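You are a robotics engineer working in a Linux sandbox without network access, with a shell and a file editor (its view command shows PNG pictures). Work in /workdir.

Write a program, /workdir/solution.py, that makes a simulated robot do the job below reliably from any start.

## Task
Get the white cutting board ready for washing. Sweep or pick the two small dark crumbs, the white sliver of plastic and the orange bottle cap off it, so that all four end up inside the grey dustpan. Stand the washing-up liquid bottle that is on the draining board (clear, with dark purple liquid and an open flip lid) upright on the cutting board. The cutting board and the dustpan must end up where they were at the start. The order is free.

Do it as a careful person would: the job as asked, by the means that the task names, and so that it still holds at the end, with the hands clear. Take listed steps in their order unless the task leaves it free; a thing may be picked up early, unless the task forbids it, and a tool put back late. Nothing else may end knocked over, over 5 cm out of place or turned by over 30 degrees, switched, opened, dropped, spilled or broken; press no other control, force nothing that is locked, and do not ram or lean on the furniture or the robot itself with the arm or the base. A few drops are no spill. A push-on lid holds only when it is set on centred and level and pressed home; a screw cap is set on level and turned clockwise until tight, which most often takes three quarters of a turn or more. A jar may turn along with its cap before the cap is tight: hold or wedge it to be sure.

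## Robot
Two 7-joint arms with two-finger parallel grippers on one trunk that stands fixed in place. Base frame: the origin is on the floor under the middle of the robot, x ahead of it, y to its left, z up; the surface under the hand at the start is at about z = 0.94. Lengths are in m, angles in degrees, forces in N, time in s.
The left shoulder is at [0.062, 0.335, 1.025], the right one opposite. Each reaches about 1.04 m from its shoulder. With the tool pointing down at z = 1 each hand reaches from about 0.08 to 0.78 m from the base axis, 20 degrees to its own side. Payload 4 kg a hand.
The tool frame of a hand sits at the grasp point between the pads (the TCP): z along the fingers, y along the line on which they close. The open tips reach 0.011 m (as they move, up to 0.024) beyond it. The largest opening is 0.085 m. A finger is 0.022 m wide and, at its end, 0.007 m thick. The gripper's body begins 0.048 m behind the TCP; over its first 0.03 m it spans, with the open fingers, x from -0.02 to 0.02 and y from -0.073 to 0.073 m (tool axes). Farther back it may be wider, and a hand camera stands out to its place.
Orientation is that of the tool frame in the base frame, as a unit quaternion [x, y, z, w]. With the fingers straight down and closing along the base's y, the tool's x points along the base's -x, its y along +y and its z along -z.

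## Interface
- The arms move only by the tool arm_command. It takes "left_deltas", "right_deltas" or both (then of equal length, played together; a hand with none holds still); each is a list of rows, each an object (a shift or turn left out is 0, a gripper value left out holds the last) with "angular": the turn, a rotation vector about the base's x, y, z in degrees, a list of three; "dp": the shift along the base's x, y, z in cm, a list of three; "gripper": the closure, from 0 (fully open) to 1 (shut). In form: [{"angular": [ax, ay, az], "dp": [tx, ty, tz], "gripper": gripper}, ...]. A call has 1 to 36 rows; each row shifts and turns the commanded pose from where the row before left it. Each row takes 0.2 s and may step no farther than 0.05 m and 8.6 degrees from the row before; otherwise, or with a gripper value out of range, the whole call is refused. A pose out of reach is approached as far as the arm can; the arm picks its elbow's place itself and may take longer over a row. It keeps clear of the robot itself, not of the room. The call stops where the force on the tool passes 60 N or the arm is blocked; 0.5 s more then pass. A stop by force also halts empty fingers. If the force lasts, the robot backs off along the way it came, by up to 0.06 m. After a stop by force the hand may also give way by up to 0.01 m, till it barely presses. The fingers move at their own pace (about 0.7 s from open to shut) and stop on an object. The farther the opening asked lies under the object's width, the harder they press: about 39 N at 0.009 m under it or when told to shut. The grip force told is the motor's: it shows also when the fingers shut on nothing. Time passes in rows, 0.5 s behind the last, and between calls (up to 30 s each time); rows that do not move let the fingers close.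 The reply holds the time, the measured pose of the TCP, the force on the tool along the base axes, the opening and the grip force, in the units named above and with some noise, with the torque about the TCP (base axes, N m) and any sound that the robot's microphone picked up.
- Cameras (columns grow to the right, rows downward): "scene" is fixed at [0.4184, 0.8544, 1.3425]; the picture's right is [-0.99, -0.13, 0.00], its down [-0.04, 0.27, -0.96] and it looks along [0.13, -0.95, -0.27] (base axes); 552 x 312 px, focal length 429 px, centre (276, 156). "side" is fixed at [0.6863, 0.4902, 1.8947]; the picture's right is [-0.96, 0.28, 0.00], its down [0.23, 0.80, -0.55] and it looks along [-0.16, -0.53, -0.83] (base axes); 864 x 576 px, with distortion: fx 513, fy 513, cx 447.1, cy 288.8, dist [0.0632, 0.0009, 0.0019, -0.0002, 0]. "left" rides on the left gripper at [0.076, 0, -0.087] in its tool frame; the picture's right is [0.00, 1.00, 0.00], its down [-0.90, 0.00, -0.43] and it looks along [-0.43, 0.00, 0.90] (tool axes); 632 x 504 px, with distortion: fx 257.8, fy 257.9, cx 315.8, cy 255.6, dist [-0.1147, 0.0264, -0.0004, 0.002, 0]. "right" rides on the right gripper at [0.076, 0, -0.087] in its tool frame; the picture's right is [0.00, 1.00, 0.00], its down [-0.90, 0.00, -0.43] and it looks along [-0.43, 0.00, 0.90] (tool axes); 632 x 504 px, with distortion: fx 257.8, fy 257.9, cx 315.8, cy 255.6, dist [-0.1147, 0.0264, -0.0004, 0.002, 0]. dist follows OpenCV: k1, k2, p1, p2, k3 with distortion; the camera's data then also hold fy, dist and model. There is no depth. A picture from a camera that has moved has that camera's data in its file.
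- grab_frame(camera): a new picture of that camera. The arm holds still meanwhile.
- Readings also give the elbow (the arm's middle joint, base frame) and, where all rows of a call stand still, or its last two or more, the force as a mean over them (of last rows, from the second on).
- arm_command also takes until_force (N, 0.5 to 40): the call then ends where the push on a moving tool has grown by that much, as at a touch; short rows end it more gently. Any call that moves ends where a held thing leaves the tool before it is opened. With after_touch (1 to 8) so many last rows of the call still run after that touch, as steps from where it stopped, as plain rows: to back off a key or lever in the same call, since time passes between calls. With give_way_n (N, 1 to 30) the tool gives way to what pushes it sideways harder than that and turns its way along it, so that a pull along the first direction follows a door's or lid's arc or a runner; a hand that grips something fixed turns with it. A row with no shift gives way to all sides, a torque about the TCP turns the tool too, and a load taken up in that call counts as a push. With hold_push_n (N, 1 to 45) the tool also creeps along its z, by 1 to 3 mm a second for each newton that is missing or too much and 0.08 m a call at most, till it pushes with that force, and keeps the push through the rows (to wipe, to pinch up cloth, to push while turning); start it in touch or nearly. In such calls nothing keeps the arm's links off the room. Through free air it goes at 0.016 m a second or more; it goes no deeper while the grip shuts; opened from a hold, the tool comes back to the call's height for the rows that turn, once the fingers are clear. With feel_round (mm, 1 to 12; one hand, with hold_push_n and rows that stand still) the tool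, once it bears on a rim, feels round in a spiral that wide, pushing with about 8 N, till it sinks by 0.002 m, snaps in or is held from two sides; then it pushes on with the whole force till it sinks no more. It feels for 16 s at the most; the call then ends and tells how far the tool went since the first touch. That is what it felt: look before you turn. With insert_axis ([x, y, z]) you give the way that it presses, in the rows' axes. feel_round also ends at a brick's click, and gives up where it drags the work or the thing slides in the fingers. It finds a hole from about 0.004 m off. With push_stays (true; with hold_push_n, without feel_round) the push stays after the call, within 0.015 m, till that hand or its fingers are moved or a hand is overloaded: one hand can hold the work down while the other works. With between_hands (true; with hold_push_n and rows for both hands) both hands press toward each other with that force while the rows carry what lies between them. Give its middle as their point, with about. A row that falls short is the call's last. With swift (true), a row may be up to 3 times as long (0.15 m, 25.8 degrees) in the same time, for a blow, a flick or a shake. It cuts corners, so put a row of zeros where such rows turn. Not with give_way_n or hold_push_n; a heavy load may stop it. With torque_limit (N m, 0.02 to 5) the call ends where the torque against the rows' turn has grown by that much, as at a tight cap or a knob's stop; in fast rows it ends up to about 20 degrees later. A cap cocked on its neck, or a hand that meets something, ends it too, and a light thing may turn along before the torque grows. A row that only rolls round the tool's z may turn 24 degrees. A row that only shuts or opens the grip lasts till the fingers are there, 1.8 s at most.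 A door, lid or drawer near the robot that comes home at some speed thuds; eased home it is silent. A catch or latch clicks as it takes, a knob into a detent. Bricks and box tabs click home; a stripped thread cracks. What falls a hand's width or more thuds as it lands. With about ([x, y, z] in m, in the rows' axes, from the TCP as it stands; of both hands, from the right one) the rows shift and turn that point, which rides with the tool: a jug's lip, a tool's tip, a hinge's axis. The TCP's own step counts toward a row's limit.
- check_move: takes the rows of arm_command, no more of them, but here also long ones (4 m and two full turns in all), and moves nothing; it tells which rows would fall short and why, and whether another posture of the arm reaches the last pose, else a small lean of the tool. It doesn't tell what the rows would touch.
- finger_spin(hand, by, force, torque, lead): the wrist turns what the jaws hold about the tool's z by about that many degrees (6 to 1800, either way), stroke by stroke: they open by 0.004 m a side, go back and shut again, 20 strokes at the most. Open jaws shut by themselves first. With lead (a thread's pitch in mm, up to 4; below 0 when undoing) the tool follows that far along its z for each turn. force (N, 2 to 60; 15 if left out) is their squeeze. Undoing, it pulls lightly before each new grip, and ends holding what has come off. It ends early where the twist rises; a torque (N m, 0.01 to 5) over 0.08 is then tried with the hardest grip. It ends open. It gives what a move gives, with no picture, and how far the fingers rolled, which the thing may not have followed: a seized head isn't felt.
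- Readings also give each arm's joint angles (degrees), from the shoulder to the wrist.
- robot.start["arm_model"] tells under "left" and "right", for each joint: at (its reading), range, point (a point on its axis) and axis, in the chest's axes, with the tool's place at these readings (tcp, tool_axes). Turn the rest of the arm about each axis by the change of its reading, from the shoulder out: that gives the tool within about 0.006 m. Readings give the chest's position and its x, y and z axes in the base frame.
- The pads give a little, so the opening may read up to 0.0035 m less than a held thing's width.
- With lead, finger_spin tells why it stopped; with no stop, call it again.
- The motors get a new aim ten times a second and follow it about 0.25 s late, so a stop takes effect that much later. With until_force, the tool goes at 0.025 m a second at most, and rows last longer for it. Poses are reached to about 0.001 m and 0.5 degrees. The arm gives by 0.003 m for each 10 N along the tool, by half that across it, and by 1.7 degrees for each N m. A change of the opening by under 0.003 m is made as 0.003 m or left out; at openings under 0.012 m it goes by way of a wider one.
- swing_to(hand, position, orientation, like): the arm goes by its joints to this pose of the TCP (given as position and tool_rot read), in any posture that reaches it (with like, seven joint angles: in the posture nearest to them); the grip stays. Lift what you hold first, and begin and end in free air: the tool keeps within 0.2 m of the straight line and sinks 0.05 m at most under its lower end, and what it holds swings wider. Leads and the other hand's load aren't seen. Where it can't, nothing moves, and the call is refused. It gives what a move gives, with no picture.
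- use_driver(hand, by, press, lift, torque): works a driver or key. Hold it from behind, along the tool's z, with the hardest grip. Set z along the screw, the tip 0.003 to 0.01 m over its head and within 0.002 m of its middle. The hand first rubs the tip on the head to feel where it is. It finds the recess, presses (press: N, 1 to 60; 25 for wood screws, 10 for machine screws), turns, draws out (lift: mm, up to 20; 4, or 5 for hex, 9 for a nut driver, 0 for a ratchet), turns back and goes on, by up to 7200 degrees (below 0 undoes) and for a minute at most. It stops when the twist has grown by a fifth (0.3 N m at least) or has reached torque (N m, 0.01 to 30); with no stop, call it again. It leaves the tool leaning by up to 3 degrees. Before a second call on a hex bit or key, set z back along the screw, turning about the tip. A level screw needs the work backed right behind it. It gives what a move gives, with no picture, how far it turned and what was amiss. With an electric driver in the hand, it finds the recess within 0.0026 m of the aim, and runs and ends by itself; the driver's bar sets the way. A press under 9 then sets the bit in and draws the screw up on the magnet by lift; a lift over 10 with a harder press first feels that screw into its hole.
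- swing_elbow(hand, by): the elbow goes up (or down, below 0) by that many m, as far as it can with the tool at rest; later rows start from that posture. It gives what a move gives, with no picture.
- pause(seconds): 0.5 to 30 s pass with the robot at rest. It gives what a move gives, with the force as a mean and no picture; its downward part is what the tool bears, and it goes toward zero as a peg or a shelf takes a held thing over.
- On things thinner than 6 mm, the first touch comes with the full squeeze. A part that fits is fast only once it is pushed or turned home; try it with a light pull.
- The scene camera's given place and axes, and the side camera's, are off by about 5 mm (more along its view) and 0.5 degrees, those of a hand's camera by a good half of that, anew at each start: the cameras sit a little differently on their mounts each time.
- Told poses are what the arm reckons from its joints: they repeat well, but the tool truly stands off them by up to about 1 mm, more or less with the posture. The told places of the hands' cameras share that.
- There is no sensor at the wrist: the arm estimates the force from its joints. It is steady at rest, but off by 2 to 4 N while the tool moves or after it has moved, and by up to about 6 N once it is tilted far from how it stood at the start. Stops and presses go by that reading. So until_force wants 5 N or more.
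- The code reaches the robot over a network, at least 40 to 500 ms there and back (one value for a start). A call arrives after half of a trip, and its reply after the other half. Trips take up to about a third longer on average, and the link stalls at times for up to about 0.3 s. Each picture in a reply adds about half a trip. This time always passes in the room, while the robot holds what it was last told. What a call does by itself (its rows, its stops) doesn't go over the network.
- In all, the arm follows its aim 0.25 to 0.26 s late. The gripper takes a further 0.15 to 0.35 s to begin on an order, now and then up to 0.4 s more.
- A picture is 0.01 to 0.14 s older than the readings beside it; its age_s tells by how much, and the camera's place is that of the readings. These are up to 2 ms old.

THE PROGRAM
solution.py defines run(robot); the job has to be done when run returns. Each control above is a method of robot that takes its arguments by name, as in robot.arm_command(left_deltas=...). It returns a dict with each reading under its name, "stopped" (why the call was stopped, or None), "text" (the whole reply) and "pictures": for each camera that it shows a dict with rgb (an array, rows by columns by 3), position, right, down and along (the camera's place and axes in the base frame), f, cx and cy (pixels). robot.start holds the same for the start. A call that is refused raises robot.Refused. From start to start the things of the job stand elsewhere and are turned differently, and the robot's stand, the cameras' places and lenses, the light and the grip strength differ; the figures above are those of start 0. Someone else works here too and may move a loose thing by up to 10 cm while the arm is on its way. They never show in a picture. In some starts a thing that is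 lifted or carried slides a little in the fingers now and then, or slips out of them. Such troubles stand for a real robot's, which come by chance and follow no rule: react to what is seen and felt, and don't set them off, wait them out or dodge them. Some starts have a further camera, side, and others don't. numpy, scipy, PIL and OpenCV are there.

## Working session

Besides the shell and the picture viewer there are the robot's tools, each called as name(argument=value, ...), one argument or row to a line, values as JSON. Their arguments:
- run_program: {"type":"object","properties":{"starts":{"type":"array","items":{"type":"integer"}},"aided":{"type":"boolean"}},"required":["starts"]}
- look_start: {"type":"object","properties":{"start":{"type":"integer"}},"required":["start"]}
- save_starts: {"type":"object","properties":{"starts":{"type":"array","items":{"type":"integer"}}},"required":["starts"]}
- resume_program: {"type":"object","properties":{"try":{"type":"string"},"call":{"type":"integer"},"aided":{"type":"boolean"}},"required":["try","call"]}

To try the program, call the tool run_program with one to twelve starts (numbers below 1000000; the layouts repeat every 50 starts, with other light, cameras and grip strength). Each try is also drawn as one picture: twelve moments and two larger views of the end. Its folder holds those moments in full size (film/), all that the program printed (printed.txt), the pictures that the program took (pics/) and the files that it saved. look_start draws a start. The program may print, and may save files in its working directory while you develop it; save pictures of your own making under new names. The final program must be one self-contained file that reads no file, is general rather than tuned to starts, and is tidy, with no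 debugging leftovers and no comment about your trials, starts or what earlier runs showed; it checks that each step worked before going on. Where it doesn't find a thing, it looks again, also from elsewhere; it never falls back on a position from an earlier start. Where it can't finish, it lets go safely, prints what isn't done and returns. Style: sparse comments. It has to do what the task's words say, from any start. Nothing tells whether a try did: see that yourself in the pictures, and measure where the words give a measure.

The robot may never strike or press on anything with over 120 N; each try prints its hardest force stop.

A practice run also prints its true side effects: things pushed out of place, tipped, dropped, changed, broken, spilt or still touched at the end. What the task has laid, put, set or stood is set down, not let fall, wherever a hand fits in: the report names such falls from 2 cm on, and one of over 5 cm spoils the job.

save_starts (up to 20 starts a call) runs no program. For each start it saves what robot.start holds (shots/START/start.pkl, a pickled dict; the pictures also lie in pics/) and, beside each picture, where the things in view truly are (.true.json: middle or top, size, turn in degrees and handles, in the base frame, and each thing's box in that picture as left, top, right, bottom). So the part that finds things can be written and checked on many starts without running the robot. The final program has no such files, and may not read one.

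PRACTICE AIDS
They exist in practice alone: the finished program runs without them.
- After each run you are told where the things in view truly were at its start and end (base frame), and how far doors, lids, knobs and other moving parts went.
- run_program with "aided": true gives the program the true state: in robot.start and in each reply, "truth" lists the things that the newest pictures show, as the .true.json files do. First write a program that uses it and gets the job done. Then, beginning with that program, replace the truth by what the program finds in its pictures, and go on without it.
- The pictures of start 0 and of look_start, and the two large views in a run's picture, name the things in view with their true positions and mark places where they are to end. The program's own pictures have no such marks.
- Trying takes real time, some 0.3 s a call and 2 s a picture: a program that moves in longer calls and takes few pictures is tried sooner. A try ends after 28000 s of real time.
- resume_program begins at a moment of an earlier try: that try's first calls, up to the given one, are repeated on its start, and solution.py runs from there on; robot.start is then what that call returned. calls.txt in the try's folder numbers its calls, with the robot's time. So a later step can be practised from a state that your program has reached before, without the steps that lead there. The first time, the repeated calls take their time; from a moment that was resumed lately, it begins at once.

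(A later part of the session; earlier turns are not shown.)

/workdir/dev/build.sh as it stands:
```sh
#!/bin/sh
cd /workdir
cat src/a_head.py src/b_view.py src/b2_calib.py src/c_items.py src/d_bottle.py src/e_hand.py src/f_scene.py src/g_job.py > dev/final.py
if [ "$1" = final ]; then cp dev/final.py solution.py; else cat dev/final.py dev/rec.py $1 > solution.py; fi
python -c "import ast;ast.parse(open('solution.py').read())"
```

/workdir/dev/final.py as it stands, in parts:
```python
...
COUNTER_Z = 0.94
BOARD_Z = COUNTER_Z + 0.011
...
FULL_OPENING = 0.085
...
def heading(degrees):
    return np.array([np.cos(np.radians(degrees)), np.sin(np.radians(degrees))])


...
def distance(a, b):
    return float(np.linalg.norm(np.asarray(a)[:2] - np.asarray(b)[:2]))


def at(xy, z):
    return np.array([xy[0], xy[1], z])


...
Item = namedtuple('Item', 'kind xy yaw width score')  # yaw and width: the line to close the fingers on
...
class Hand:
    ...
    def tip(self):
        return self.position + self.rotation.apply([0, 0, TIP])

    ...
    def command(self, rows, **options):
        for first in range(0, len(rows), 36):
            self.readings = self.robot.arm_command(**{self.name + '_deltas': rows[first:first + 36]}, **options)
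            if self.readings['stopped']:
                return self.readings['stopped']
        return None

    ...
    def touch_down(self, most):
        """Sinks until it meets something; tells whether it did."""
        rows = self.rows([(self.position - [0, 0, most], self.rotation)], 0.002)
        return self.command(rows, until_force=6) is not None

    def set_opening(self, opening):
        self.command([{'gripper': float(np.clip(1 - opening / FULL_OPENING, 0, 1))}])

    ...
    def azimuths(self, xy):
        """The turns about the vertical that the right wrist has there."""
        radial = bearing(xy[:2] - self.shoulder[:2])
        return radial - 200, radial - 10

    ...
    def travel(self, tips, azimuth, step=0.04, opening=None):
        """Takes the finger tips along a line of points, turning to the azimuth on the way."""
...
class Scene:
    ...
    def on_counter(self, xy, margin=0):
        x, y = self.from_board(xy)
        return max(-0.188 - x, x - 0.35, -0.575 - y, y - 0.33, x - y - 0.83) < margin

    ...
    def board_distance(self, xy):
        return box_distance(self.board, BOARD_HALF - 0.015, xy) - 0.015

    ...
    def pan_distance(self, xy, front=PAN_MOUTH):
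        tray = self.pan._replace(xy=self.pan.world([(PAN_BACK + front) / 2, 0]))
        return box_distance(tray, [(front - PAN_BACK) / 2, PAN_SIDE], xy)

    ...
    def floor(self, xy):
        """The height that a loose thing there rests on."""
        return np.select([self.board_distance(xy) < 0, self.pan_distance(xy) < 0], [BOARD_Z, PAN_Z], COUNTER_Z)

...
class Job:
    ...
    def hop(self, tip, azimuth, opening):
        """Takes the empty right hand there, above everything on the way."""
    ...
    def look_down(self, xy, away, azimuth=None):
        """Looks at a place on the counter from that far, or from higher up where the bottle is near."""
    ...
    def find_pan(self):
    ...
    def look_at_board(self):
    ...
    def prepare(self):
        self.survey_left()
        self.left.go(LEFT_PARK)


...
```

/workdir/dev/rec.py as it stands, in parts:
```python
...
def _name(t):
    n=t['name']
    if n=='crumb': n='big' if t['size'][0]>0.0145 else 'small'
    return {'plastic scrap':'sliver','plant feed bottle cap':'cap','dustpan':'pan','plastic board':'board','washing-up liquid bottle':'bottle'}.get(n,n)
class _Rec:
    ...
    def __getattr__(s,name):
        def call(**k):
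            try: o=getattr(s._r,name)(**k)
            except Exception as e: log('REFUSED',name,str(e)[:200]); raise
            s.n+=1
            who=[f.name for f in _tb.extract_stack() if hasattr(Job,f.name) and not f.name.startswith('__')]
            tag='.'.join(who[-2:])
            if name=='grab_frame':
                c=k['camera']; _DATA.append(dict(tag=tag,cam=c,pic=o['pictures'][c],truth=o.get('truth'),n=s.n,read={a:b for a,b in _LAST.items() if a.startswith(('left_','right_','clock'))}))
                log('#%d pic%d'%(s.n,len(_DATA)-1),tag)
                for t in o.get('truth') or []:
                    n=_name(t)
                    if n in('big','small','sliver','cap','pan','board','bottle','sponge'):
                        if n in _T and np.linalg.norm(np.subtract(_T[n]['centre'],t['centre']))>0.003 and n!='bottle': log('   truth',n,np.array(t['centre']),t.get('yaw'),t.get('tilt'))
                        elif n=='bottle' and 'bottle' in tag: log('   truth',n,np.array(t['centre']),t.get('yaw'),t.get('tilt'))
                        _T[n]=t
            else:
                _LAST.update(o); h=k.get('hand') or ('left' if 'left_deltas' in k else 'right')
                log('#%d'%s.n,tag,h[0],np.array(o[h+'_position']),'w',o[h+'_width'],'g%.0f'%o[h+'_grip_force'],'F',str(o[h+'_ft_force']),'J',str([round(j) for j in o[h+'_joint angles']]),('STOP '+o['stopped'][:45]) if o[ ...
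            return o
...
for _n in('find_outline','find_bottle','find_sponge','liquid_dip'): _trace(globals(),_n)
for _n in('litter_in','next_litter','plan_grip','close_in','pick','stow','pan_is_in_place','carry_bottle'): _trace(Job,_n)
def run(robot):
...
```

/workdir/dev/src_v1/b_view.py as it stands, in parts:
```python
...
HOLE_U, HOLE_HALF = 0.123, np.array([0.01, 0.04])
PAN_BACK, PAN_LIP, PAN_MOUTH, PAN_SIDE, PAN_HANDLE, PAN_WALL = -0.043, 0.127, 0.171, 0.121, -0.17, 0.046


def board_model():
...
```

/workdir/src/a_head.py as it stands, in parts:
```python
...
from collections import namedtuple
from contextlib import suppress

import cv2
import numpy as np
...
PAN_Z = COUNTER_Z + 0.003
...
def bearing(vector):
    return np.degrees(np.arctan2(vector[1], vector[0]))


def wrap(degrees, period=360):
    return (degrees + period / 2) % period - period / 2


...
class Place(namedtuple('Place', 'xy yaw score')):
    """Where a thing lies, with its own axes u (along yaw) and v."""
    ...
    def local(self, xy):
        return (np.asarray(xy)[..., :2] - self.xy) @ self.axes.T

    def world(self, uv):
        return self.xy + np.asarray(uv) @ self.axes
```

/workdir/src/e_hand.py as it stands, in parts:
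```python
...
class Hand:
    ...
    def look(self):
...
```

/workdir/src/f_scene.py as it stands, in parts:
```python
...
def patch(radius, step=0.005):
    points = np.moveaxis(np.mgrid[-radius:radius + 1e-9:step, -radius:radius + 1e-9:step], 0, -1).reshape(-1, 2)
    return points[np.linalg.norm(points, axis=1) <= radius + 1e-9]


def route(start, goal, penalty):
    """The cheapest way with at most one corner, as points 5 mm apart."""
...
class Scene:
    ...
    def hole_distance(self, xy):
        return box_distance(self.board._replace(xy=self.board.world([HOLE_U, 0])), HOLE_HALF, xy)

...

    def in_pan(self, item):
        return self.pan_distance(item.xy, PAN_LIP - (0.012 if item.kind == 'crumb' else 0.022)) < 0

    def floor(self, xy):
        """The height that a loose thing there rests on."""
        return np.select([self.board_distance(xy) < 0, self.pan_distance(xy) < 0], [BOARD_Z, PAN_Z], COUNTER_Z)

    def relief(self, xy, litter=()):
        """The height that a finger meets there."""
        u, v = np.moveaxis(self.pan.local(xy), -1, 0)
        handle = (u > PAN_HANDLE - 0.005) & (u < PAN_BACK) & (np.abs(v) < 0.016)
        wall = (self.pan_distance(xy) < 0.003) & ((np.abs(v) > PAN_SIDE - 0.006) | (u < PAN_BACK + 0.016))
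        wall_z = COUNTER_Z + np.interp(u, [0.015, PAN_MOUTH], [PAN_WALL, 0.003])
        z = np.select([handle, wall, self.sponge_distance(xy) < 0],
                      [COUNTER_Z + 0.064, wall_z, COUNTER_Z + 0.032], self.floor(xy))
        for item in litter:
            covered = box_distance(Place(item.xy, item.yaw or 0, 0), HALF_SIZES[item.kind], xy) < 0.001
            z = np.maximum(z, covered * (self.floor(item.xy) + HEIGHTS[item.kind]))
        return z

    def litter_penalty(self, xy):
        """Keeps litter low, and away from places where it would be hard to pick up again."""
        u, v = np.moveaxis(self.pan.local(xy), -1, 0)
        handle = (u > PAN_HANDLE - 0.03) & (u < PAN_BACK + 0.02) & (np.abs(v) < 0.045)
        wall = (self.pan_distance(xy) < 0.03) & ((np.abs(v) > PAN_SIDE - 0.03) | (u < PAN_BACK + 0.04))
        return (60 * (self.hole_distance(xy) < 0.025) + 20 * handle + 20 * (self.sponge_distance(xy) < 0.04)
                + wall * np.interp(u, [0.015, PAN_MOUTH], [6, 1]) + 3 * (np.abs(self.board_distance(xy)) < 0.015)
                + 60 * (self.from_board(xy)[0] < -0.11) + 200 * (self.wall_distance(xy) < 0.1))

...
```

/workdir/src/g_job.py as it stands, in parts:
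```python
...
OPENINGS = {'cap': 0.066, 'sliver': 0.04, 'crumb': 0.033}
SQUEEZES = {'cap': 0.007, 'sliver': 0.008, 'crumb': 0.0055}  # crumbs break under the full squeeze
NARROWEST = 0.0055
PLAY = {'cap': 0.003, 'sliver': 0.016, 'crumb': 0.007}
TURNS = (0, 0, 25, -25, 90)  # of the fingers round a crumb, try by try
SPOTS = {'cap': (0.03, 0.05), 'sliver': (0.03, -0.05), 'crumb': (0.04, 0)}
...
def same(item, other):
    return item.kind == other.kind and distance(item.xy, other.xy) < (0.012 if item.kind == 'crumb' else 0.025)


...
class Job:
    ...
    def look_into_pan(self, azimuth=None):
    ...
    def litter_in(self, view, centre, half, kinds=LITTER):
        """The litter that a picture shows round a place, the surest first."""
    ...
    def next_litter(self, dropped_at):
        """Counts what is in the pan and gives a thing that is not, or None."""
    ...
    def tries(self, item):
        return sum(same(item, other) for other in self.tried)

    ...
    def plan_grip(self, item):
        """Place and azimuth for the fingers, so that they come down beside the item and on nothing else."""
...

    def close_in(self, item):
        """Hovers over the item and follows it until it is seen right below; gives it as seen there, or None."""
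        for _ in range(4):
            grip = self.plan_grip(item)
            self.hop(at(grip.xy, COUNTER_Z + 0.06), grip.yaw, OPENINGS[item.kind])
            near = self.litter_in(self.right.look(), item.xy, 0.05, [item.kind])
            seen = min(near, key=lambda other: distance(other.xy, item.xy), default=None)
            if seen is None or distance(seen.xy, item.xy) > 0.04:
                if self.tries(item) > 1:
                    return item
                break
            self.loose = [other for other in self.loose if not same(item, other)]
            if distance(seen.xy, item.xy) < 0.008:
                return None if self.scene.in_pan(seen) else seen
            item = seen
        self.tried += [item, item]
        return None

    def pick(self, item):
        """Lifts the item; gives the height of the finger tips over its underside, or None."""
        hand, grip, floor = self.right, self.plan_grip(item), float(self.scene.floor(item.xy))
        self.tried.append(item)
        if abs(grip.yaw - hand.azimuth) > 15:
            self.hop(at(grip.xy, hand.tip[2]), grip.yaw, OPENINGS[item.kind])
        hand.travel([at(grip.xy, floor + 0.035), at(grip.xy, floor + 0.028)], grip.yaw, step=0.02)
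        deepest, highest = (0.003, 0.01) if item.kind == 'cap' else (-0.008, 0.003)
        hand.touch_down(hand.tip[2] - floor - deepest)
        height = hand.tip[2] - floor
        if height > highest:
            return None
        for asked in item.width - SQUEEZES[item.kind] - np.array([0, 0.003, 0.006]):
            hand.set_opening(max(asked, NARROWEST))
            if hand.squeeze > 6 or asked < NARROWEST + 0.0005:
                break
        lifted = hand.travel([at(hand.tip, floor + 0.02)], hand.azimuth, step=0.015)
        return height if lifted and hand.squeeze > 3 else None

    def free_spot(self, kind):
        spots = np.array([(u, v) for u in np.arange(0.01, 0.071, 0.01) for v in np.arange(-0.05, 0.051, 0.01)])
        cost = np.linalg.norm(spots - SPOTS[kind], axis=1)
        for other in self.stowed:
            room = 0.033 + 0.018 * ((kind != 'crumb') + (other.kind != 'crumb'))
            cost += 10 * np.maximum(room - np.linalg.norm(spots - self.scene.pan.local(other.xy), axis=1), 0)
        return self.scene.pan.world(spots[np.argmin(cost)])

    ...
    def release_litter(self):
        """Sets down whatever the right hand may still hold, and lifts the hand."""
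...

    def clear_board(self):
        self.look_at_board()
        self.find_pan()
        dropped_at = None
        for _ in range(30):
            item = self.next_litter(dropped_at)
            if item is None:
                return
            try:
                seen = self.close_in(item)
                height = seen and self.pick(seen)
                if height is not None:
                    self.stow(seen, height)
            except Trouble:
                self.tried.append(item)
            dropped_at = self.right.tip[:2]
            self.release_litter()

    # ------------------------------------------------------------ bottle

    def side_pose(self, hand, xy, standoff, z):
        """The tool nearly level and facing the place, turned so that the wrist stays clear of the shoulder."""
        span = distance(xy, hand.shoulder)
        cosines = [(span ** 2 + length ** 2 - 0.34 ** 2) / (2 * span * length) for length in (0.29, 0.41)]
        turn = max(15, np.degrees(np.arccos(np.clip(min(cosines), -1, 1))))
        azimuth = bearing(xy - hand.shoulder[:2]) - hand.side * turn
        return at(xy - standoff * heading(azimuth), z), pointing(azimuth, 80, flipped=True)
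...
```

```bash
cd /workdir && grep "STOP" runs/014_start127/log.txt | sed 's/J \[.*\] STOP stopped in//; s/clear_board.//' | cut -c1-110; sed -i "s/('STOP '+o\['stopped'\]\[:45\])/('STOP '+o['stopped'].split(':',1)[-1][:75])/" dev/rec.py; grep -c "split(':',1)" dev/rec.py; awk '$1>42.8 && $1<62' runs/014_start127/log.txt | grep "#" | grep -v "pic[0-9]" | sed 's/J \[.*\]//' | cut -c1-110
```

```text
60.2 #34 stow r [0.6715 -0.3524 0.9698] w 0.042 g27 F [-1.5, -0.9, 1.3]  row 12 (right hand): the force on 
81.0 #45 pick r [0.4696 0.0013 0.9738] w 0.040 g1 F [-1.2, 0.4, 3.4]  row 18 (right hand): the force on 
104.4 #57 pick r [0.4829 0.1389 0.9745] w 0.033 g0 F [-0.7, -0.7, 1.6]  row 18 (right hand): the force on 
132.1 #72 pick r [0.4868 -0.1681 0.9635] w 0.033 g0 F [-1.2, -1.4, 2.2]  row 17 (right hand): the force on 
141.4 #78 stow r [0.6507 -0.3060 0.9684] w 0.016 g18 F [-0.4, -1.3, 2.5]  row 10 (right hand): the force on 
158.1 #89 pick r [0.4628 0.0801 0.9745] w 0.034 g0 F [-1.3, -0.3, 1.9]  row 18 (right hand): the force on 
186.8 #103 pick r [0.4876 -0.2350 0.9663] w 0.033 g0 F [-0.9, -0.4, 2.5]  row 17 (right hand): the force on 
188.0 #104 pick r [0.4865 -0.2353 0.9677] w 0.006 g1 F [-0.7, -0.5, 2.4]  row 1 (right hand): the force on t
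213.0 #118 pick r [0.4851 -0.2337 0.9654] w 0.033 g0 F [-2.1, -0.5, 1.2]  row 18 (right hand): the force on 
221.0 #124 stow r [0.6202 -0.3029 0.9737] w 0.005 g13 F [-2.1, -1.0, 2.5]  row 8 (right hand): the force on t
286.5 #183 stand_bottle.set_bottle_down l [0.5035 0.0969 1.0609] w 0.064 g25 F [-6.1, -0.3, 1.2]  row 11 (left
1
42.9 #25 close_in.hop r [0.5405 -0.0968 1.0250] w 0.066 g0 F [-0.5, -0.8, 1.8]  
44.2 #27 clear_board.pick r [0.5396 -0.1003 0.9925] w 0.066 g0 F [-1.4, -0.9, 0.6]  
47.4 #28 clear_board.pick r [0.5398 -0.1012 0.9658] w 0.066 g0 F [-1.6, -0.1, 1.9]  
49.5 #29 clear_board.pick r [0.5398 -0.1012 0.9659] w 0.042 g27 F [-1.6, -0.1, 2.0]  
50.5 #30 clear_board.pick r [0.5392 -0.1014 0.9839] w 0.042 g27 F [-1.1, -0.7, -0.2]  
56.3 #31 clear_board.stow r [0.6719 -0.3522 0.9827] w 0.042 g27 F [-3.0, 0.0, 1.3]  
57.3 #33 clear_board.stow r [0.6716 -0.3522 0.9830] w 0.042 g27 F [-2.8, 0.0, 1.3]  
60.2 #34 clear_board.stow r [0.6715 -0.3524 0.9698] w 0.042 g27 F [-1.5, -0.9, 1.3]  STOP stopped in row 12 (r
61.0 #35 clear_board.stow r [0.6713 -0.3523 0.9716] w 0.042 g28 F [-1.2, -0.6, -0.1]  
```

```bash
cd /workdir && cat > dev/exp1.py <<'E'

def run(robot):
    global _LOG
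    _LOG=open('log.txt','w'); rng=np.random.default_rng(int(robot.start['left_position'][0]*1e5))
    job=Job(robot); job.prepare(); job.look_at_board(); hand=job.right; sc=job.scene; job.find_pan()
    home=sc.board.xy+(-0.03,-0.235); out=open('exp.txt','w')
    def truth(n='small'):
        for k in range(4):
            T={_name(t):t for t in robot.grab_frame(camera='right').get('truth') or []}
            if n in T: return T[n]
            job.look_down(hand.tip[:2] if k==0 else home+rng.normal(0,0.08,2),0.25)
    job.look_at_board(); t=truth(); k=0
    for it in range(70):
        if t is None: break
        xy=np.array(t['centre'][:2]); floor=float(sc.floor(xy)); flipped=t['tilt']>150
        if sc.pan_distance(xy)<0.015 or abs(sc.board_distance(xy))<0.012 or not sc.on_counter(xy): print('awkward',xy); break
        ang=rng.choice(np.arange(-90,90,15)) if flipped else 0
        push=[0,8,16][k%3] if flipped else 0; k+=flipped
        lo,hi=hand.azimuths(xy); az=t['yaw']+ang-90; az=hi-(hi-az)%180
        job.hop(at(xy,floor+0.03),az,0.03); hand.travel([at(xy,floor+0.008)],az,step=0.015)
        hand.touch_down(0.016); z0=hand.tip[2]-floor
        g=1-0.006/FULL_OPENING
        if push: hand.command([{}]*4+[{'gripper':g}]+[{}]*2,hold_push_n=push)
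        else: hand.set_opening(0.006)
        s='%.0f/%.0f@%.1f'%(hand.opening*1000,hand.squeeze,1000*(hand.tip[2]-floor)); st=hand.readings['stopped']
        ok=hand.travel([at(hand.tip,max(floor,BOARD_Z)+0.016)],hand.azimuth,step=0.015) and hand.squeeze>3
        s+=' -> %.0f/%.0f'%(hand.opening*1000,hand.squeeze)
        if ok: ok=hand.travel([at(home,BOARD_Z+0.016),at(home+(0.02,0),COUNTER_Z+0.014)],hand.azimuth,step=0.02)
        if ok:
            d=heading(rng.uniform(0,360))*1.2; hand.command([{'dp':[*d,0],'gripper':0.7},{'dp':[*d,0]},{'dp':[*d,0]}])
        else: hand.set_opening(0.03)
        hand.travel([at(hand.tip,COUNTER_Z+0.07)],hand.azimuth,opening=0.05)
        t2=truth()
        print('tilt',t['tilt'],'ang',ang,'push',push,'z%.1f'%(1000*z0),s,'OK' if ok else 'FAIL',t2 and (round(1000*distance(t2['centre'],xy)),t2['tilt']),(st or '')[-60:],file=out,flush=True)
        t=t2
E
dev/build.sh dev/exp1.py
```

```text
(no output)
```

run_program(
  starts=[67,58],
  aided=true,
)

```text
start 67: the program ran to its end; ended at 973 s after 654 calls; force stops 0; side effects: none; picture: runs/015_start67/film.png
truly, at the start (base frame, m): crumb middle [0.532, 0.04, 0.954], turned -90.0 degrees; dustpan middle [0.544, -0.466, 0.972], turned 2.0 degrees; crumb middle [0.511, -0.02, 0.954], turned -90.0 degrees; plastic scrap middle [0.519, -0.1, 0.955], turned -90.0 degrees; plant feed bottle cap middle [0.61, 0.01, 0.963], turned -90.0 degrees; washing-up liquid bottle middle [0.765, 0.237, 1.041], turned 43.0 degrees; plastic board middle [0.55, -0.02, 0.945], turned -90.0 degrees; washing-up liquid bottle cap middle [0.765, 0.237, 1.143], turned 43.0 degrees; washing-up liquid bottle flip lid middle [0.785, 0.216, 1.146], turned to 176.0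 degrees (shut 0.0, open 185.0)
truly, at the end (base frame, m): crumb middle [0.532, 0.04, 0.954], turned -90.0 degrees; dustpan middle [0.544, -0.467, 0.972], turned 2.0 degrees; crumb middle [0.575, -0.252, 0.942], turned 27.0 degrees; plastic scrap middle [0.519, -0.1, 0.955], turned -90.0 degrees; plant feed bottle cap middle [0.61, 0.01, 0.963], turned -90.0 degrees; washing-up liquid bottle middle [0.765, 0.237, 1.041], turned 43.0 degrees; plastic board middle [0.55, -0.02, 0.945], turned -90.0 degrees; sponge middle [0.76, -0.02, 0.956]
truly, parts that move: washing-up liquid bottle flip lid turns from 0 (shut) to 185 (open) degrees: 176 at the start, 176 to 176 on the way, 176 at the end; kitchen light switch turns from -5 (shut) to 5 (open) degrees: 5 at the start, 5 to 5 on the way, 5 at the end

start 58: the program ran to its end; ended at 740 s after 454 calls; force stops 0; side effects: board was pushed out of place; picture: runs/015_start58/film.png
truly, at the start (base frame, m): crumb middle [0.482, 0.04, 0.954], turned -90.0 degrees; dustpan middle [0.647, -0.438, 0.972], turned 85.0 degrees; crumb middle [0.461, -0.02, 0.954], turned -90.0 degrees; plastic scrap middle [0.469, -0.1, 0.955], turned -90.0 degrees; plant feed bottle cap middle [0.56, 0.01, 0.963], turned -90.0 degrees; washing-up liquid bottle middle [0.581, 0.275, 1.041], turned -52.0 degrees; plastic board middle [0.5, -0.02, 0.945], turned -90.0 degrees; washing-up liquid bottle flip lid middle [0.559, 0.257, 1.146], turned to 176.0 degrees (shut 0.0, open 185.0); washing-up liquid bottle cap middle [0.581, 0.275, 1.143], turned -52.0 degrees
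truly, at the end (base frame, m): crumb middle [0.521, -0.047, 0.954], turned -71.0 degrees; dustpan middle [0.649, -0.441, 0.972], turned 85.0 degrees; crumb middle [0.526, -0.271, 0.942], turned -143.0 degrees; plastic scrap middle [0.549, -0.181, 0.955], turned -74.0 degrees; plant feed bottle cap middle [0.605, -0.052, 0.963], turned -71.0 degrees; washing-up liquid bottle middle [0.581, 0.275, 1.041], turned -52.0 degrees; plastic board middle [0.557, -0.097, 0.945], turned -71.0 degrees; sponge middle [0.71, -0.02, 0.956]
truly, parts that move: washing-up liquid bottle flip lid turns from 0 (shut) to 185 (open) degrees: 176 at the start, 176 to 176 on the way, 176 at the end; kitchen light switch turns from -5 (shut) to 5 (open) degrees: 5 at the start, 5 to 5 on the way, 5 at the end
awkward [ 0.526 -0.271]
```

```bash
cd /workdir; for s in 67 58; do echo $s; grep -c "tilt [0-9] " runs/015_start$s/exp.txt; grep "tilt [0-9] .*FAIL" runs/015_start$s/exp.txt | head -5;  grep -v "tilt [0-9] " runs/015_start$s/exp.txt | sort -k6,6n -k4,4n | sed 's/tilt //; s/ang //; s/push /p/' | cut -c1-100; done
```

```text
67
13
172 -90 p0 z-0.4 8/8@0.2 -> 8/8 OK (9, 3) 
173 -60 p0 z-0.5 10/12@0.4 -> 10/12 OK (18, 173) 
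172 -45 p0 z-0.5 9/8@0.9 -> 9/9 OK (20, 33) 
173 -45 p0 z-0.4 8/15@0.3 -> 8/15 OK (48, 173) 
173 -30 p0 z-0.5 10/11@0.6 -> 10/10 OK (39, 173) 
172 -15 p0 z-0.6 6/2@3.0 -> 5/0 FAIL (1, 172) 
173 -15 p0 z-0.5 10/10@1.2 -> 6/0 FAIL (1, 173) 
173 -15 p0 z-0.5 6/0@3.3 -> 6/0 FAIL (3, 173) ng left the tool; the commanded pose is now the measur
117 0 p0 z-0.4 10/12@0.2 -> 10/12 OK (25, 33) 
117 0 p0 z-0.6 10/21@0.1 -> 10/20 OK (16, 3) 
31 0 p0 z-0.3 6/0@0.1 -> 6/0 FAIL (3, 173) 
31 0 p0 z-0.5 6/0@0.2 -> 6/0 FAIL (8, 2) 
32 0 p0 z-0.4 6/0@0.2 -> 6/0 FAIL (5, 173) 
32 0 p0 z-0.5 6/1@0.3 -> 6/0 FAIL (1, 32) 
32 0 p0 z-0.5 6/2@0.5 -> 6/0 FAIL (2, 3) 
32 0 p0 z-0.5 8/5@0.7 -> 6/0 FAIL (1, 32) 
33 0 p0 z-0.4 4/26@1.3 -> 4/26 OK (29, 172) 
33 0 p0 z-0.4 5/0@0.4 -> 5/0 FAIL (5, 3) 
33 0 p0 z-0.4 6/0@0.3 -> 6/0 FAIL (6, 117) 
33 0 p0 z-0.4 7/0@0.2 -> 7/0 FAIL (1, 172) 
33 0 p0 z-0.4 7/2@0.6 -> 6/0 FAIL (1, 33) ng left the tool; the commanded pose is now the measured o
173 30 p0 z-0.3 7/16@2.8 -> 1/0 FAIL (1, 173) 
173 30 p0 z-0.3 8/6@0.8 -> 0/0 FAIL (2, 173) 
173 30 p0 z-0.6 8/6@1.2 -> 6/0 FAIL (2, 173) 
173 45 p0 z-0.5 8/3@1.8 -> 6/0 FAIL (2, 173) 
173 45 p0 z-0.6 8/7@1.1 -> 6/0 FAIL (2, 173) 
173 60 p0 z-0.4 8/5@0.8 -> 8/6 OK (27, 3) 
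173 75 p0 z-0.5 8/9@0.3 -> 8/9 OK (18, 3) 
173 -60 p8 z-0.4 10/14@0.3 -> 10/15 OK (38, 31) 
173 -30 p8 z-0.5 9/7@0.3 -> 9/7 OK (21, 33) 
173 -30 p8 z-0.6 9/22@1.6 -> 2/0 FAIL (4, 173) 
173 -15 p8 z-0.6 10/15@0.0 -> 5/0 FAIL (1, 173) 
172 0 p8 z-0.7 8/6@0.8 -> 0/0 FAIL (0, 172) 
173 0 p8 z-0.4 9/7@0.5 -> 6/0 FAIL (4, 173) 
173 0 p8 z-0.5 0/13@3.9 -> 6/1 FAIL (2, 173) 
173 0 p8 z-0.5 9/7@0.7 -> 6/1 FAIL (13, 173) 
172 30 p8 z-0.6 9/7@0.3 -> 6/0 FAIL (1, 172) 
173 30 p8 z-0.6 9/9@0.3 -> 6/0 FAIL (4, 173) 
173 45 p8 z-0.4 9/7@0.3 -> 6/0 FAIL (1, 173) 
172 60 p8 z-0.4 6/18@0.2 -> 6/19 OK (10, 33) 
173 60 p8 z-0.5 8/22@0.3 -> 6/16 OK (32, 173) 
173 75 p8 z-0.4 8/20@0.2 -> 8/21 OK (24, 32) 
173 75 p8 z-0.5 8/9@0.0 -> 8/9 OK (19, 3) 
173 -90 p16 z-0.6 9/6@0.1 -> 9/6 OK (26, 173) 
173 -75 p16 z-0.4 8/8@0.2 -> 8/8 OK (45, 173) 
173 -45 p16 z-0.5 9/11@0.2 -> 9/10 OK (56, 173) 
173 -30 p16 z-0.6 10/14@0.2 -> 6/0 FAIL (2, 172) 
172 -15 p16 z-0.5 10/11@0.2 -> 6/0 FAIL (0, 172) 
172 0 p16 z-0.5 6/2@2.4 -> 6/0 FAIL (2, 172) ng left the tool; the commanded pose is now the measure
173 0 p16 z-0.3 9/8@0.5 -> 0/0 FAIL (2, 173) 
173 15 p16 z-0.5 6/0@0.2 -> 6/0 FAIL (2, 3) 
173 45 p16 z-0.7 9/9@0.2 -> 6/0 FAIL (2, 173) 
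173 60 p16 z-0.4 8/22@0.3 -> 6/16 OK (25, 32) 
173 60 p16 z-0.5 9/12@0.2 -> 6/4 OK (10, 31) 
173 75 p16 z-0.3 8/5@0.0 -> 8/5 OK (58, 3) ng left the tool; the commanded pose is now the measured 
173 75 p16 z-0.3 9/9@0.2 -> 9/9 OK (36, 173) 
173 75 p16 z-0.8 8/22@0.3 -> 8/22 OK (29, 173) 
58
5
174 -90 p0 z10.2 6/0@11.2 -> 6/0 FAIL (0, 174) 
173 -75 p0 z-0.5 9/10@0.4 -> 9/10 OK (45, 2) 
174 -45 p0 z10.4 6/0@11.2 -> 6/0 FAIL (0, 174) 
173 -15 p0 z-0.4 8/5@2.7 -> 6/0 FAIL (1, 173) 
174 -15 p0 z10.4 6/0@11.2 -> 6/0 FAIL (1, 174) 
119 0 p0 z-0.6 11/20@0.5 -> 11/20 OK (53, 31) 
174 0 p0 z10.3 7/0@11.0 -> 7/0 FAIL (0, 174) 
31 0 p0 z-0.3 6/0@0.3 -> 6/0 FAIL (9, 119) 
31 0 p0 z-0.4 6/0@0.3 -> 6/0 FAIL (6, 173) 
31 0 p0 z-0.4 6/1@0.2 -> 6/1 FAIL (18, 31) 
31 0 p0 z-0.4 7/2@1.0 -> 6/0 FAIL (3, 2) 
31 0 p0 z-0.5 6/2@0.2 -> 6/2 FAIL (18, 31) 
31 0 p0 z-0.6 7/0@0.3 -> 7/0 FAIL (4, 2) 
174 15 p0 z10.2 6/1@11.1 -> 6/0 FAIL (0, 174) 
174 15 p0 z10.5 6/0@10.8 -> 6/0 FAIL (0, 174) 
174 30 p0 z10.1 7/1@11.2 -> 7/0 FAIL (0, 174) 
174 60 p0 z10.2 6/1@11.0 -> 6/0 FAIL (0, 174) 
174 60 p0 z10.3 7/0@10.2 -> 7/0 FAIL (0, 174) 
174 60 p0 z10.5 6/1@11.0 -> 6/0 FAIL (0, 174) 
174 75 p0 z10.1 6/0@11.0 -> 6/0 FAIL (0, 174) 
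174 -90 p8 z10.3 6/0@10.9 -> 6/0 FAIL (7, 174) 
174 -75 p8 z10.5 6/0@11.2 -> 6/0 FAIL (9, 174) 
174 -60 p8 z10.4 6/0@10.9 -> 6/0 FAIL (8, 174) 
174 -60 p8 z10.4 6/0@11.0 -> 6/0 FAIL (7, 174) 
173 -45 p8 z-0.6 11/19@0.2 -> 10/17 OK (40, 31) 
174 -45 p8 z10.6 7/0@11.1 -> 7/0 FAIL (4, 174) 
174 -30 p8 z10.5 6/0@11.0 -> 7/0 FAIL (4, 174) 
173 0 p8 z-0.4 10/23@0.2 -> 6/12 FAIL (16, 3) 
174 30 p8 z10.0 6/1@11.0 -> 6/0 FAIL (2, 174) 
174 30 p8 z10.4 6/0@10.9 -> 6/0 FAIL (7, 174) 
174 45 p8 z10.3 6/1@10.9 -> 6/0 FAIL (0, 174) 
174 45 p8 z10.4 6/0@11.2 -> 6/0 FAIL (8, 174) 
174 45 p8 z10.5 6/0@11.0 -> 6/0 FAIL (0, 174) 
174 -90 p16 z10.5 6/3@11.0 -> 5/0 FAIL (12, 174) 
173 -75 p16 z-0.4 9/24@0.1 -> 9/24 OK (47, 31) 
174 -75 p16 z-0.5 9/23@0.2 -> 9/22 OK (86, 174) 
174 -75 p16 z10.4 6/0@11.0 -> 6/0 FAIL (9, 174) 
174 -60 p16 z10.1 5/0@10.9 -> 5/0 FAIL (0, 174) ng left the tool; the commanded pose is now the meas
174 0 p16 z10.4 6/0@11.0 -> 6/0 FAIL (0, 174) ng left the tool; the commanded pose is now the measur
174 15 p16 z10.3 6/2@10.9 -> 6/0 FAIL (0, 174) 
174 15 p16 z10.5 6/2@10.9 -> 6/0 FAIL (0, 174) 
174 30 p16 z10.3 6/2@11.0 -> 6/0 FAIL (0, 174) 
174 30 p16 z10.5 6/0@11.0 -> 6/0 FAIL (0, 174) 
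174 75 p16 z10.2 6/0@10.9 -> 6/0 FAIL (5, 174) 
174 75 p16 z10.3 6/1@11.1 -> 6/0 FAIL (9, 174) 
```

```bash
cd /workdir && python - <<'E'
def sub(p,a,b,new):
    s=open(p).read(); i=s.index(a); j=s.index(b,i) if b else len(s); open(p,'w').write(s[:i]+new+s[j:])
def rep(p,a,b):
    s=open(p).read(); assert a in s,a; open(p,'w').write(s.replace(a,b))
F='src/f_scene.py'; G='src/g_job.py'; H='src/e_hand.py'
sub(F,'    def in_pan','    def relief','''    def in_pan(self, item):
        return self.pan_distance(item.xy, PAN_LIP - (0 if item.kind == 'crumb' else 0.02)) < 0

    def floor(self, xy):
        """The height that a loose thing there rests on."""
        u = self.pan.local(xy)[..., 0]
        tray = np.where(u < PAN_LIP, PAN_Z, COUNTER_Z + np.interp(u, [PAN_LIP, PAN_MOUTH], [LIP_RISE, 0]))
        return np.select([self.board_distance(xy) < 0, self.pan_distance(xy) < 0], [BOARD_Z, tray], COUNTER_Z)

''')
rep(F,'''    def litter_penalty''','''    def cramped(self, xy, litter):
        """Whether anything would keep the open fingers off the counter round that place."""
        return self.relief(xy + patch(0.026, 0.004), litter).max() > COUNTER_Z + 0.0005

    def litter_penalty''')
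rep('src/b_view.py',"PAN_WALL = -0.043, 0.127, 0.171, 0.121, -0.17, 0.046\n","PAN_WALL = -0.043, 0.127, 0.171, 0.121, -0.17, 0.046\nLIP_RISE = 0.007\n")
sub(G,'    def close_in','    def free_spot','''    def close_in(self, item):
        """Hovers over the item and follows it until it is seen right below; gives it as seen there, or None."""
        for _ in range(4):
            grip = self.plan_grip(item)
            self.hop(at(grip.xy, COUNTER_Z + 0.06), grip.yaw, OPENINGS[item.kind])
            near = [other for other in self.litter_in(self.right.look(), item.xy, 0.05, [item.kind])
                    if distance(other.xy, item.xy) < 0.04 and not any(same(other, done) for done in self.stowed)]
            if not near:
                if self.tries(item) > 2:
                    return item
                break
            seen = min(near, key=lambda other: distance(other.xy, item.xy))
            self.loose = [other for other in self.loose if not same(item, other)]
            if distance(seen.xy, item.xy) < 0.008:
                return seen
            item = seen
        self.tried += [item] * 3
        return None

    def reach_down(self, xy, z, azimuth, opening, beyond=0.008):
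        """Feels for the surface at that height with the finger tips; tells how far above it they stopped."""
        hand = self.right
        if abs(azimuth - hand.azimuth) > 15 or abs(opening - hand.opening) > 0.005:
            self.hop(at(xy, hand.tip[2]), azimuth, opening)
        hand.travel([at(xy, z + 0.035), at(xy, z + 0.028)], azimuth, step=0.02)
        hand.touch_down(hand.tip[2] - z + beyond)
        return hand.tip[2] - z

    def pick(self, item):
        """Lifts the item; gives the height of the finger tips over its underside, or None."""
        hand, grip, floor = self.right, self.plan_grip(item), float(self.scene.floor(item.xy))
        beyond, highest = (-0.003, 0.012) if item.kind == 'cap' else (0.008, 0.004)
        height = self.reach_down(grip.xy, floor, grip.yaw, OPENINGS[item.kind], beyond)
        if height > highest:
            return None
        for asked in item.width - SQUEEZES[item.kind] - np.array([0, 0.003, 0.006]):
            hand.set_opening(max(asked, NARROWEST))
            if hand.squeeze > 6 or asked < NARROWEST + 0.0015:
                break
        lifted = hand.travel([at(hand.tip, floor + 0.02)], hand.azimuth, step=0.015)
        return height if lifted and hand.squeeze > 3 else None

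    def plan_sweep(self, item):
        """The shortest stroke of the shut fingers that takes a crumb out into the open, never uphill; or None."""
        scene, others = self.scene, self.others(item)
        ways = np.r_[scene.pan.yaw + np.arange(0, 360, 45), scene.board.yaw + np.arange(0, 360, 90)]
        for length, aside, way in product(np.arange(0.03, 0.26, 0.01), (0, 0.006, -0.006, 0.011, -0.011), ways):
            stroke = Place(item.xy, way, 0)
            goal = stroke.world([length, 0])
            if scene.on_counter(goal, -0.06) and not scene.cramped(goal, others):
                line = stroke.world([(u, aside) for u in np.arange(-0.02, length - 0.009, 0.003)])
                fingers = np.array(list(product((-0.008, 0, 0.008), np.linspace(-0.012, 0.012, 5)))) @ stroke.axes
                heights = scene.relief(line[:, None] + fingers, others).max(1)
                if heights[0] < COUNTER_Z + LIP_RISE + 0.001 and np.diff(heights).max() < 0.0003:
                    return np.c_[line, heights]
        return None

    def sweep(self, stroke):
        hand, way = self.right, bearing(stroke[-1] - stroke[0])
        middle = np.mean(hand.azimuths(stroke.mean(0)))
        azimuth = middle + wrap(way + 90 - middle, 180)
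        height = self.reach_down(stroke[0], stroke[0, 2], azimuth, 0.002)
        if height < 0.003:
            tips = stroke + [0, 0, height + 0.0015]
            hand.travel([*tips, tips[-1] + at(-0.012 * heading(way), 0.012)], azimuth, step=0.008)

    def fetch(self, item):
        """One try at getting the item into the pan; a crumb in a tight place is first swept out of it."""
        scene = self.scene
        if item.kind == 'crumb' and scene.board_distance(item.xy) > 0 and scene.cramped(item.xy, self.others(item)):
            stroke = self.plan_sweep(item) if self.tries(item) % 3 < 2 else None
            if stroke is not None:
                return self.sweep(stroke)
        height = self.pick(item)
        if height is not None:
            self.stow(item, height)

''')
sub(G,'    def clear_board','    # ------------------------------------------------------------ bottle','''    def clear_board(self):
        self.look_at_board()
        self.find_pan()
        dropped_at = None
        for _ in range(40):
            item = self.next_litter(dropped_at)
            if item is None:
                return
            with suppress(Trouble):
                if seen := self.close_in(item):
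                    item = seen
                    self.fetch(item)
            self.tried.append(item)
            dropped_at = self.right.tip[:2]
            self.release_litter()

''')
rep(G,"self.tried += [item] * 3","self.tried += [item] * 2")
rep(G,"TURNS = (0, 0, 25, -25, 90)","TURNS = (0, 90, 45, -45, 0, 90, 60, -60, 20)")
rep('src/a_head.py',"from contextlib import suppress\n","from contextlib import suppress\nfrom itertools import product\n")
rep('dev/rec.py',"'close_in','pick'","'close_in','sweep','pick'")
E
cat > dev/exp2.py <<'E'

def run(robot):
    global _LOG,TURNS
    _LOG=open('log.txt','w'); rng=np.random.default_rng(int(robot.start['left_position'][0]*1e5+robot.start['pictures']['left']['rgb'].sum())%10000)
    job=Job(robot); job.prepare(); job.look_at_board(); hand=job.right; sc=job.scene; job.find_pan(); job.look_into_pan(); out=open('exp.txt','w')
    P=sc.pan; az=np.mean(hand.azimuths(P.xy)); az+=wrap(P.yaw+90-az,180)
    job.hop(at(P.world([0.19,0]),COUNTER_Z+0.05),az,0.002)
    prof=[]
    for u in (0.19,0.172,0.16,0.148,0.136,0.124,0.112,0.1):
        hand.travel([at(hand.tip,COUNTER_Z+0.016),at(P.world([u,0]),COUNTER_Z+0.016)],az,step=0.02); hand.touch_down(0.022); prof.append(round(1000*(hand.tip[2]-COUNTER_Z),1))
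    print('profile',prof,file=out,flush=True); job.release_litter()
    homes=[P.world([0.06,0.2]),P.world([0.24,0.1]),P.world([0.15,0.03]),P.world([0.06,0.2]),P.world([0.05,0.135])]
    who=['big','small'][int(rng.integers(2))] if False else WHO[0]
    def truth(xy):
        for k in range(5):
            job.look_down(xy+(k>0)*rng.normal(0,0.06,2),0.22)
            T={_name(t):t for t in robot.grab_frame(camera='right').get('truth') or []}
            if who in T: return T[who]
    def stow(item,height):
        home=homes[int(rng.integers(len(homes)))]; way=route(hand.tip[:2],home,sc.litter_penalty)
        z=sc.relief(way[:,None]+patch(0.022)).max(1)+0.016; z=ndimage.maximum_filter1d(z,9)
        job.res='OK' if hand.travel([at(hand.tip,max(z[0],hand.tip[2])),*np.c_[way,z]],np.clip(hand.azimuth,*hand.azimuths(home)),step=0.02) else 'LOST'
        d=heading(rng.uniform(0,360))*0.6; hand.command([{'dp':[*d,0],'gripper':0.65},{'dp':[*d,0]},{'dp':[*d,0]}])
    job.stow=stow; _sw=job.sweep
    def sweep(s): job.res='SWEEP%d'%(len(s)*3); _sw(s)
    job.sweep=sweep
    who=WHO[int(robot.start['pictures']['left']['rgb'].sum())%2]; t=truth(sc.board.xy)
    for it in range(60):
        if t is None: print('lost'); break
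        xy=np.array(t['centre'][:2]); TURNS=(int(rng.choice([0,45,90,-45])) if it else 0,); job.res='FAIL'
        if sc.hole_distance(xy)<0: print('hole'); break
        item=Item('crumb',xy+rng.normal(0,0.001,2),t['yaw'],0.015,1); seen=None; ang=None
        try:
            seen=job.close_in(item)
            if seen: ang=round(wrap(job.plan_grip(seen).yaw+90-t['yaw'],180)); job.fetch(seen)
            else: job.res='NOTSEEN'
        except Trouble as e: job.res='TROUBLE '+str(e)
        job.tried.append(item); g=hand.squeeze; end=hand.tip[:2]; job.release_litter(); t2=truth(end)
        print(who,'tilt',t['tilt'],'turn',TURNS[0],'ang',ang,job.res,'w',seen and round(seen.width*1000),'uv',np.round(P.local(xy)*1000).astype(int).tolist(),t2 and (np.round(P.local(t2['centre'])*1000).astype(int).tolist(),t2['tilt']),file=out,flush=True)
        t=t2
WHO=['big','small']
E
dev/build.sh dev/exp2.py
```

```text
(no output)
```

run_program(
  starts=[67,117,167,217],
  aided=true,
)

```text
start 67: the program ran to its end; ended at 954 s after 562 calls; force stops 0; side effects: none; picture: runs/016_start67/film.png
truly, at the start (base frame, m): crumb middle [0.532, 0.04, 0.954], turned -90.0 degrees; dustpan middle [0.544, -0.466, 0.972], turned 2.0 degrees; crumb middle [0.511, -0.02, 0.954], turned -90.0 degrees; plastic scrap middle [0.519, -0.1, 0.955], turned -90.0 degrees; plant feed bottle cap middle [0.61, 0.01, 0.963], turned -90.0 degrees; washing-up liquid bottle middle [0.765, 0.237, 1.041], turned 43.0 degrees; plastic board middle [0.55, -0.02, 0.945], turned -90.0 degrees; washing-up liquid bottle cap middle [0.765, 0.237, 1.143], turned 43.0 degrees; washing-up liquid bottle flip lid middle [0.785, 0.216, 1.146], turned to 176.0 degrees (shut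 0.0, open 185.0)
truly, at the end (base frame, m): crumb middle [0.532, 0.04, 0.954], turned -90.0 degrees; dustpan middle [0.544, -0.466, 0.972], turned 2.0 degrees; crumb middle [0.809, -0.36, 0.943], turned -141.0 degrees; plastic scrap middle [0.519, -0.1, 0.955], turned -90.0 degrees; plant feed bottle cap middle [0.61, 0.01, 0.963], turned -90.0 degrees; washing-up liquid bottle middle [0.765, 0.237, 1.041], turned 43.0 degrees; plastic board middle [0.55, -0.02, 0.945], turned -90.0 degrees; sponge middle [0.76, -0.02, 0.956]; kitchen light switch middle [0.935, -0.009, 1.281], turned to 5.0 degrees (shut -5.0, open 5.0)
truly, parts that move: washing-up liquid bottle flip lid turns from 0 (shut) to 185 (open) degrees: 176 at the start, 176 to 176 on the way, 176 at the end; kitchen light switch turns from -5 (shut) to 5 (open) degrees: 5 at the start, 5 to 5 on the way, 5 at the end

start 117: the program ran to its end; ended at 1076 s after 572 calls; force stops 1, the hardest at 60 N; side effects: none; picture: runs/016_start117/film.png
truly, at the start (base frame, m): crumb middle [0.532, 0.04, 0.954], turned -90.0 degrees; dustpan middle [0.544, -0.466, 0.972], turned 2.0 degrees; crumb middle [0.511, -0.02, 0.954], turned -90.0 degrees; plastic scrap middle [0.519, -0.1, 0.955], turned -90.0 degrees; plant feed bottle cap middle [0.61, 0.01, 0.963], turned -90.0 degrees; washing-up liquid bottle middle [0.765, 0.237, 1.041], turned 43.0 degrees; plastic board middle [0.55, -0.02, 0.945], turned -90.0 degrees; washing-up liquid bottle cap middle [0.765, 0.237, 1.143], turned 43.0 degrees; washing-up liquid bottle flip lid middle [0.785, 0.216, 1.146], turned to 176.0 degrees (shut 0.0, open 185.0)
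truly, at the end (base frame, m): crumb middle [0.817, -0.377, 0.942], turned -1.0 degrees; dustpan middle [0.544, -0.466, 0.972], turned 2.0 degrees; crumb middle [0.511, -0.02, 0.954], turned -90.0 degrees; plastic scrap middle [0.519, -0.1, 0.955], turned -90.0 degrees; plant feed bottle cap middle [0.61, 0.01, 0.963], turned -90.0 degrees; washing-up liquid bottle middle [0.765, 0.237, 1.041], turned 43.0 degrees; plastic board middle [0.55, -0.02, 0.945], turned -90.0 degrees; sponge middle [0.76, -0.02, 0.956]; kitchen light switch middle [0.935, -0.009, 1.281], turned to 5.0 degrees (shut -5.0, open 5.0)
truly, parts that move: washing-up liquid bottle flip lid turns from 0 (shut) to 185 (open) degrees: 176 at the start, 176 to 176 on the way, 176 at the end; kitchen light switch turns from -5 (shut) to 5 (open) degrees: 5 at the start, 5 to 5 on the way, 5 at the end

start 167: the program ran to its end; ended at 1243 s after 770 calls; force stops 0; side effects: none; picture: runs/016_start167/film.png
truly, at the start (base frame, m): crumb middle [0.532, 0.04, 0.954], turned -90.0 degrees; dustpan middle [0.544, -0.466, 0.972], turned 2.0 degrees; crumb middle [0.511, -0.02, 0.954], turned -90.0 degrees; plastic scrap middle [0.519, -0.1, 0.955], turned -90.0 degrees; plant feed bottle cap middle [0.61, 0.01, 0.963], turned -90.0 degrees; washing-up liquid bottle middle [0.765, 0.237, 1.041], turned 43.0 degrees; plastic board middle [0.55, -0.02, 0.945], turned -90.0 degrees; washing-up liquid bottle cap middle [0.765, 0.237, 1.143], turned 43.0 degrees; washing-up liquid bottle flip lid middle [0.785, 0.216, 1.146], turned to 176.0 degrees (shut 0.0, open 185.0)
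truly, at the end (base frame, m): crumb middle [0.532, 0.04, 0.954], turned -90.0 degrees; dustpan middle [0.544, -0.466, 0.972], turned 2.0 degrees; crumb middle [0.785, -0.463, 0.942], turned -130.0 degrees; plastic scrap middle [0.519, -0.1, 0.955], turned -90.0 degrees; plant feed bottle cap middle [0.61, 0.01, 0.963], turned -90.0 degrees; washing-up liquid bottle middle [0.765, 0.237, 1.041], turned 43.0 degrees; plastic board middle [0.55, -0.02, 0.945], turned -90.0 degrees
truly, parts that move: washing-up liquid bottle flip lid turns from 0 (shut) to 185 (open) degrees: 176 at the start, 176 to 176 on the way, 176 at the end; kitchen light switch turns from -5 (shut) to 5 (open) degrees: 5 at the start, 5 to 5 on the way, 5 at the end

start 217: the program ran to its end; ended at 1460 s after 719 calls; force stops 1, the hardest at 60 N; side effects: none; picture: runs/016_start217/film.png
truly, at the start (base frame, m): crumb middle [0.532, 0.04, 0.954], turned -90.0 degrees; dustpan middle [0.544, -0.466, 0.972], turned 2.0 degrees; crumb middle [0.511, -0.02, 0.954], turned -90.0 degrees; plastic scrap middle [0.519, -0.1, 0.955], turned -90.0 degrees; plant feed bottle cap middle [0.61, 0.01, 0.963], turned -90.0 degrees; washing-up liquid bottle middle [0.765, 0.237, 1.041], turned 43.0 degrees; plastic board middle [0.55, -0.02, 0.945], turned -90.0 degrees; washing-up liquid bottle cap middle [0.765, 0.237, 1.143], turned 43.0 degrees; washing-up liquid bottle flip lid middle [0.785, 0.216, 1.146], turned to 176.0 degrees (shut 0.0, open 185.0)
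truly, at the end (base frame, m): crumb middle [0.801, -0.358, 0.943], turned -174.0 degrees; dustpan middle [0.544, -0.466, 0.972], turned 2.0 degrees; crumb middle [0.511, -0.02, 0.954], turned -90.0 degrees; plastic scrap middle [0.52, -0.1, 0.955], turned -90.0 degrees; plant feed bottle cap middle [0.61, 0.01, 0.963], turned -90.0 degrees; washing-up liquid bottle middle [0.765, 0.237, 1.041], turned 43.0 degrees; plastic board middle [0.55, -0.02, 0.945], turned -90.0 degrees; sponge middle [0.76, -0.02, 0.956]; kitchen light switch middle [0.935, -0.009, 1.281], turned to 5.0 degrees (shut -5.0, open 5.0)
truly, parts that move: washing-up liquid bottle flip lid turns from 0 (shut) to 185 (open) degrees: 176 at the start, 176 to 176 on the way, 176 at the end; kitchen light switch turns from -5 (shut) to 5 (open) degrees: 5 at the start, 5 to 5 on the way, 5 at the end
```

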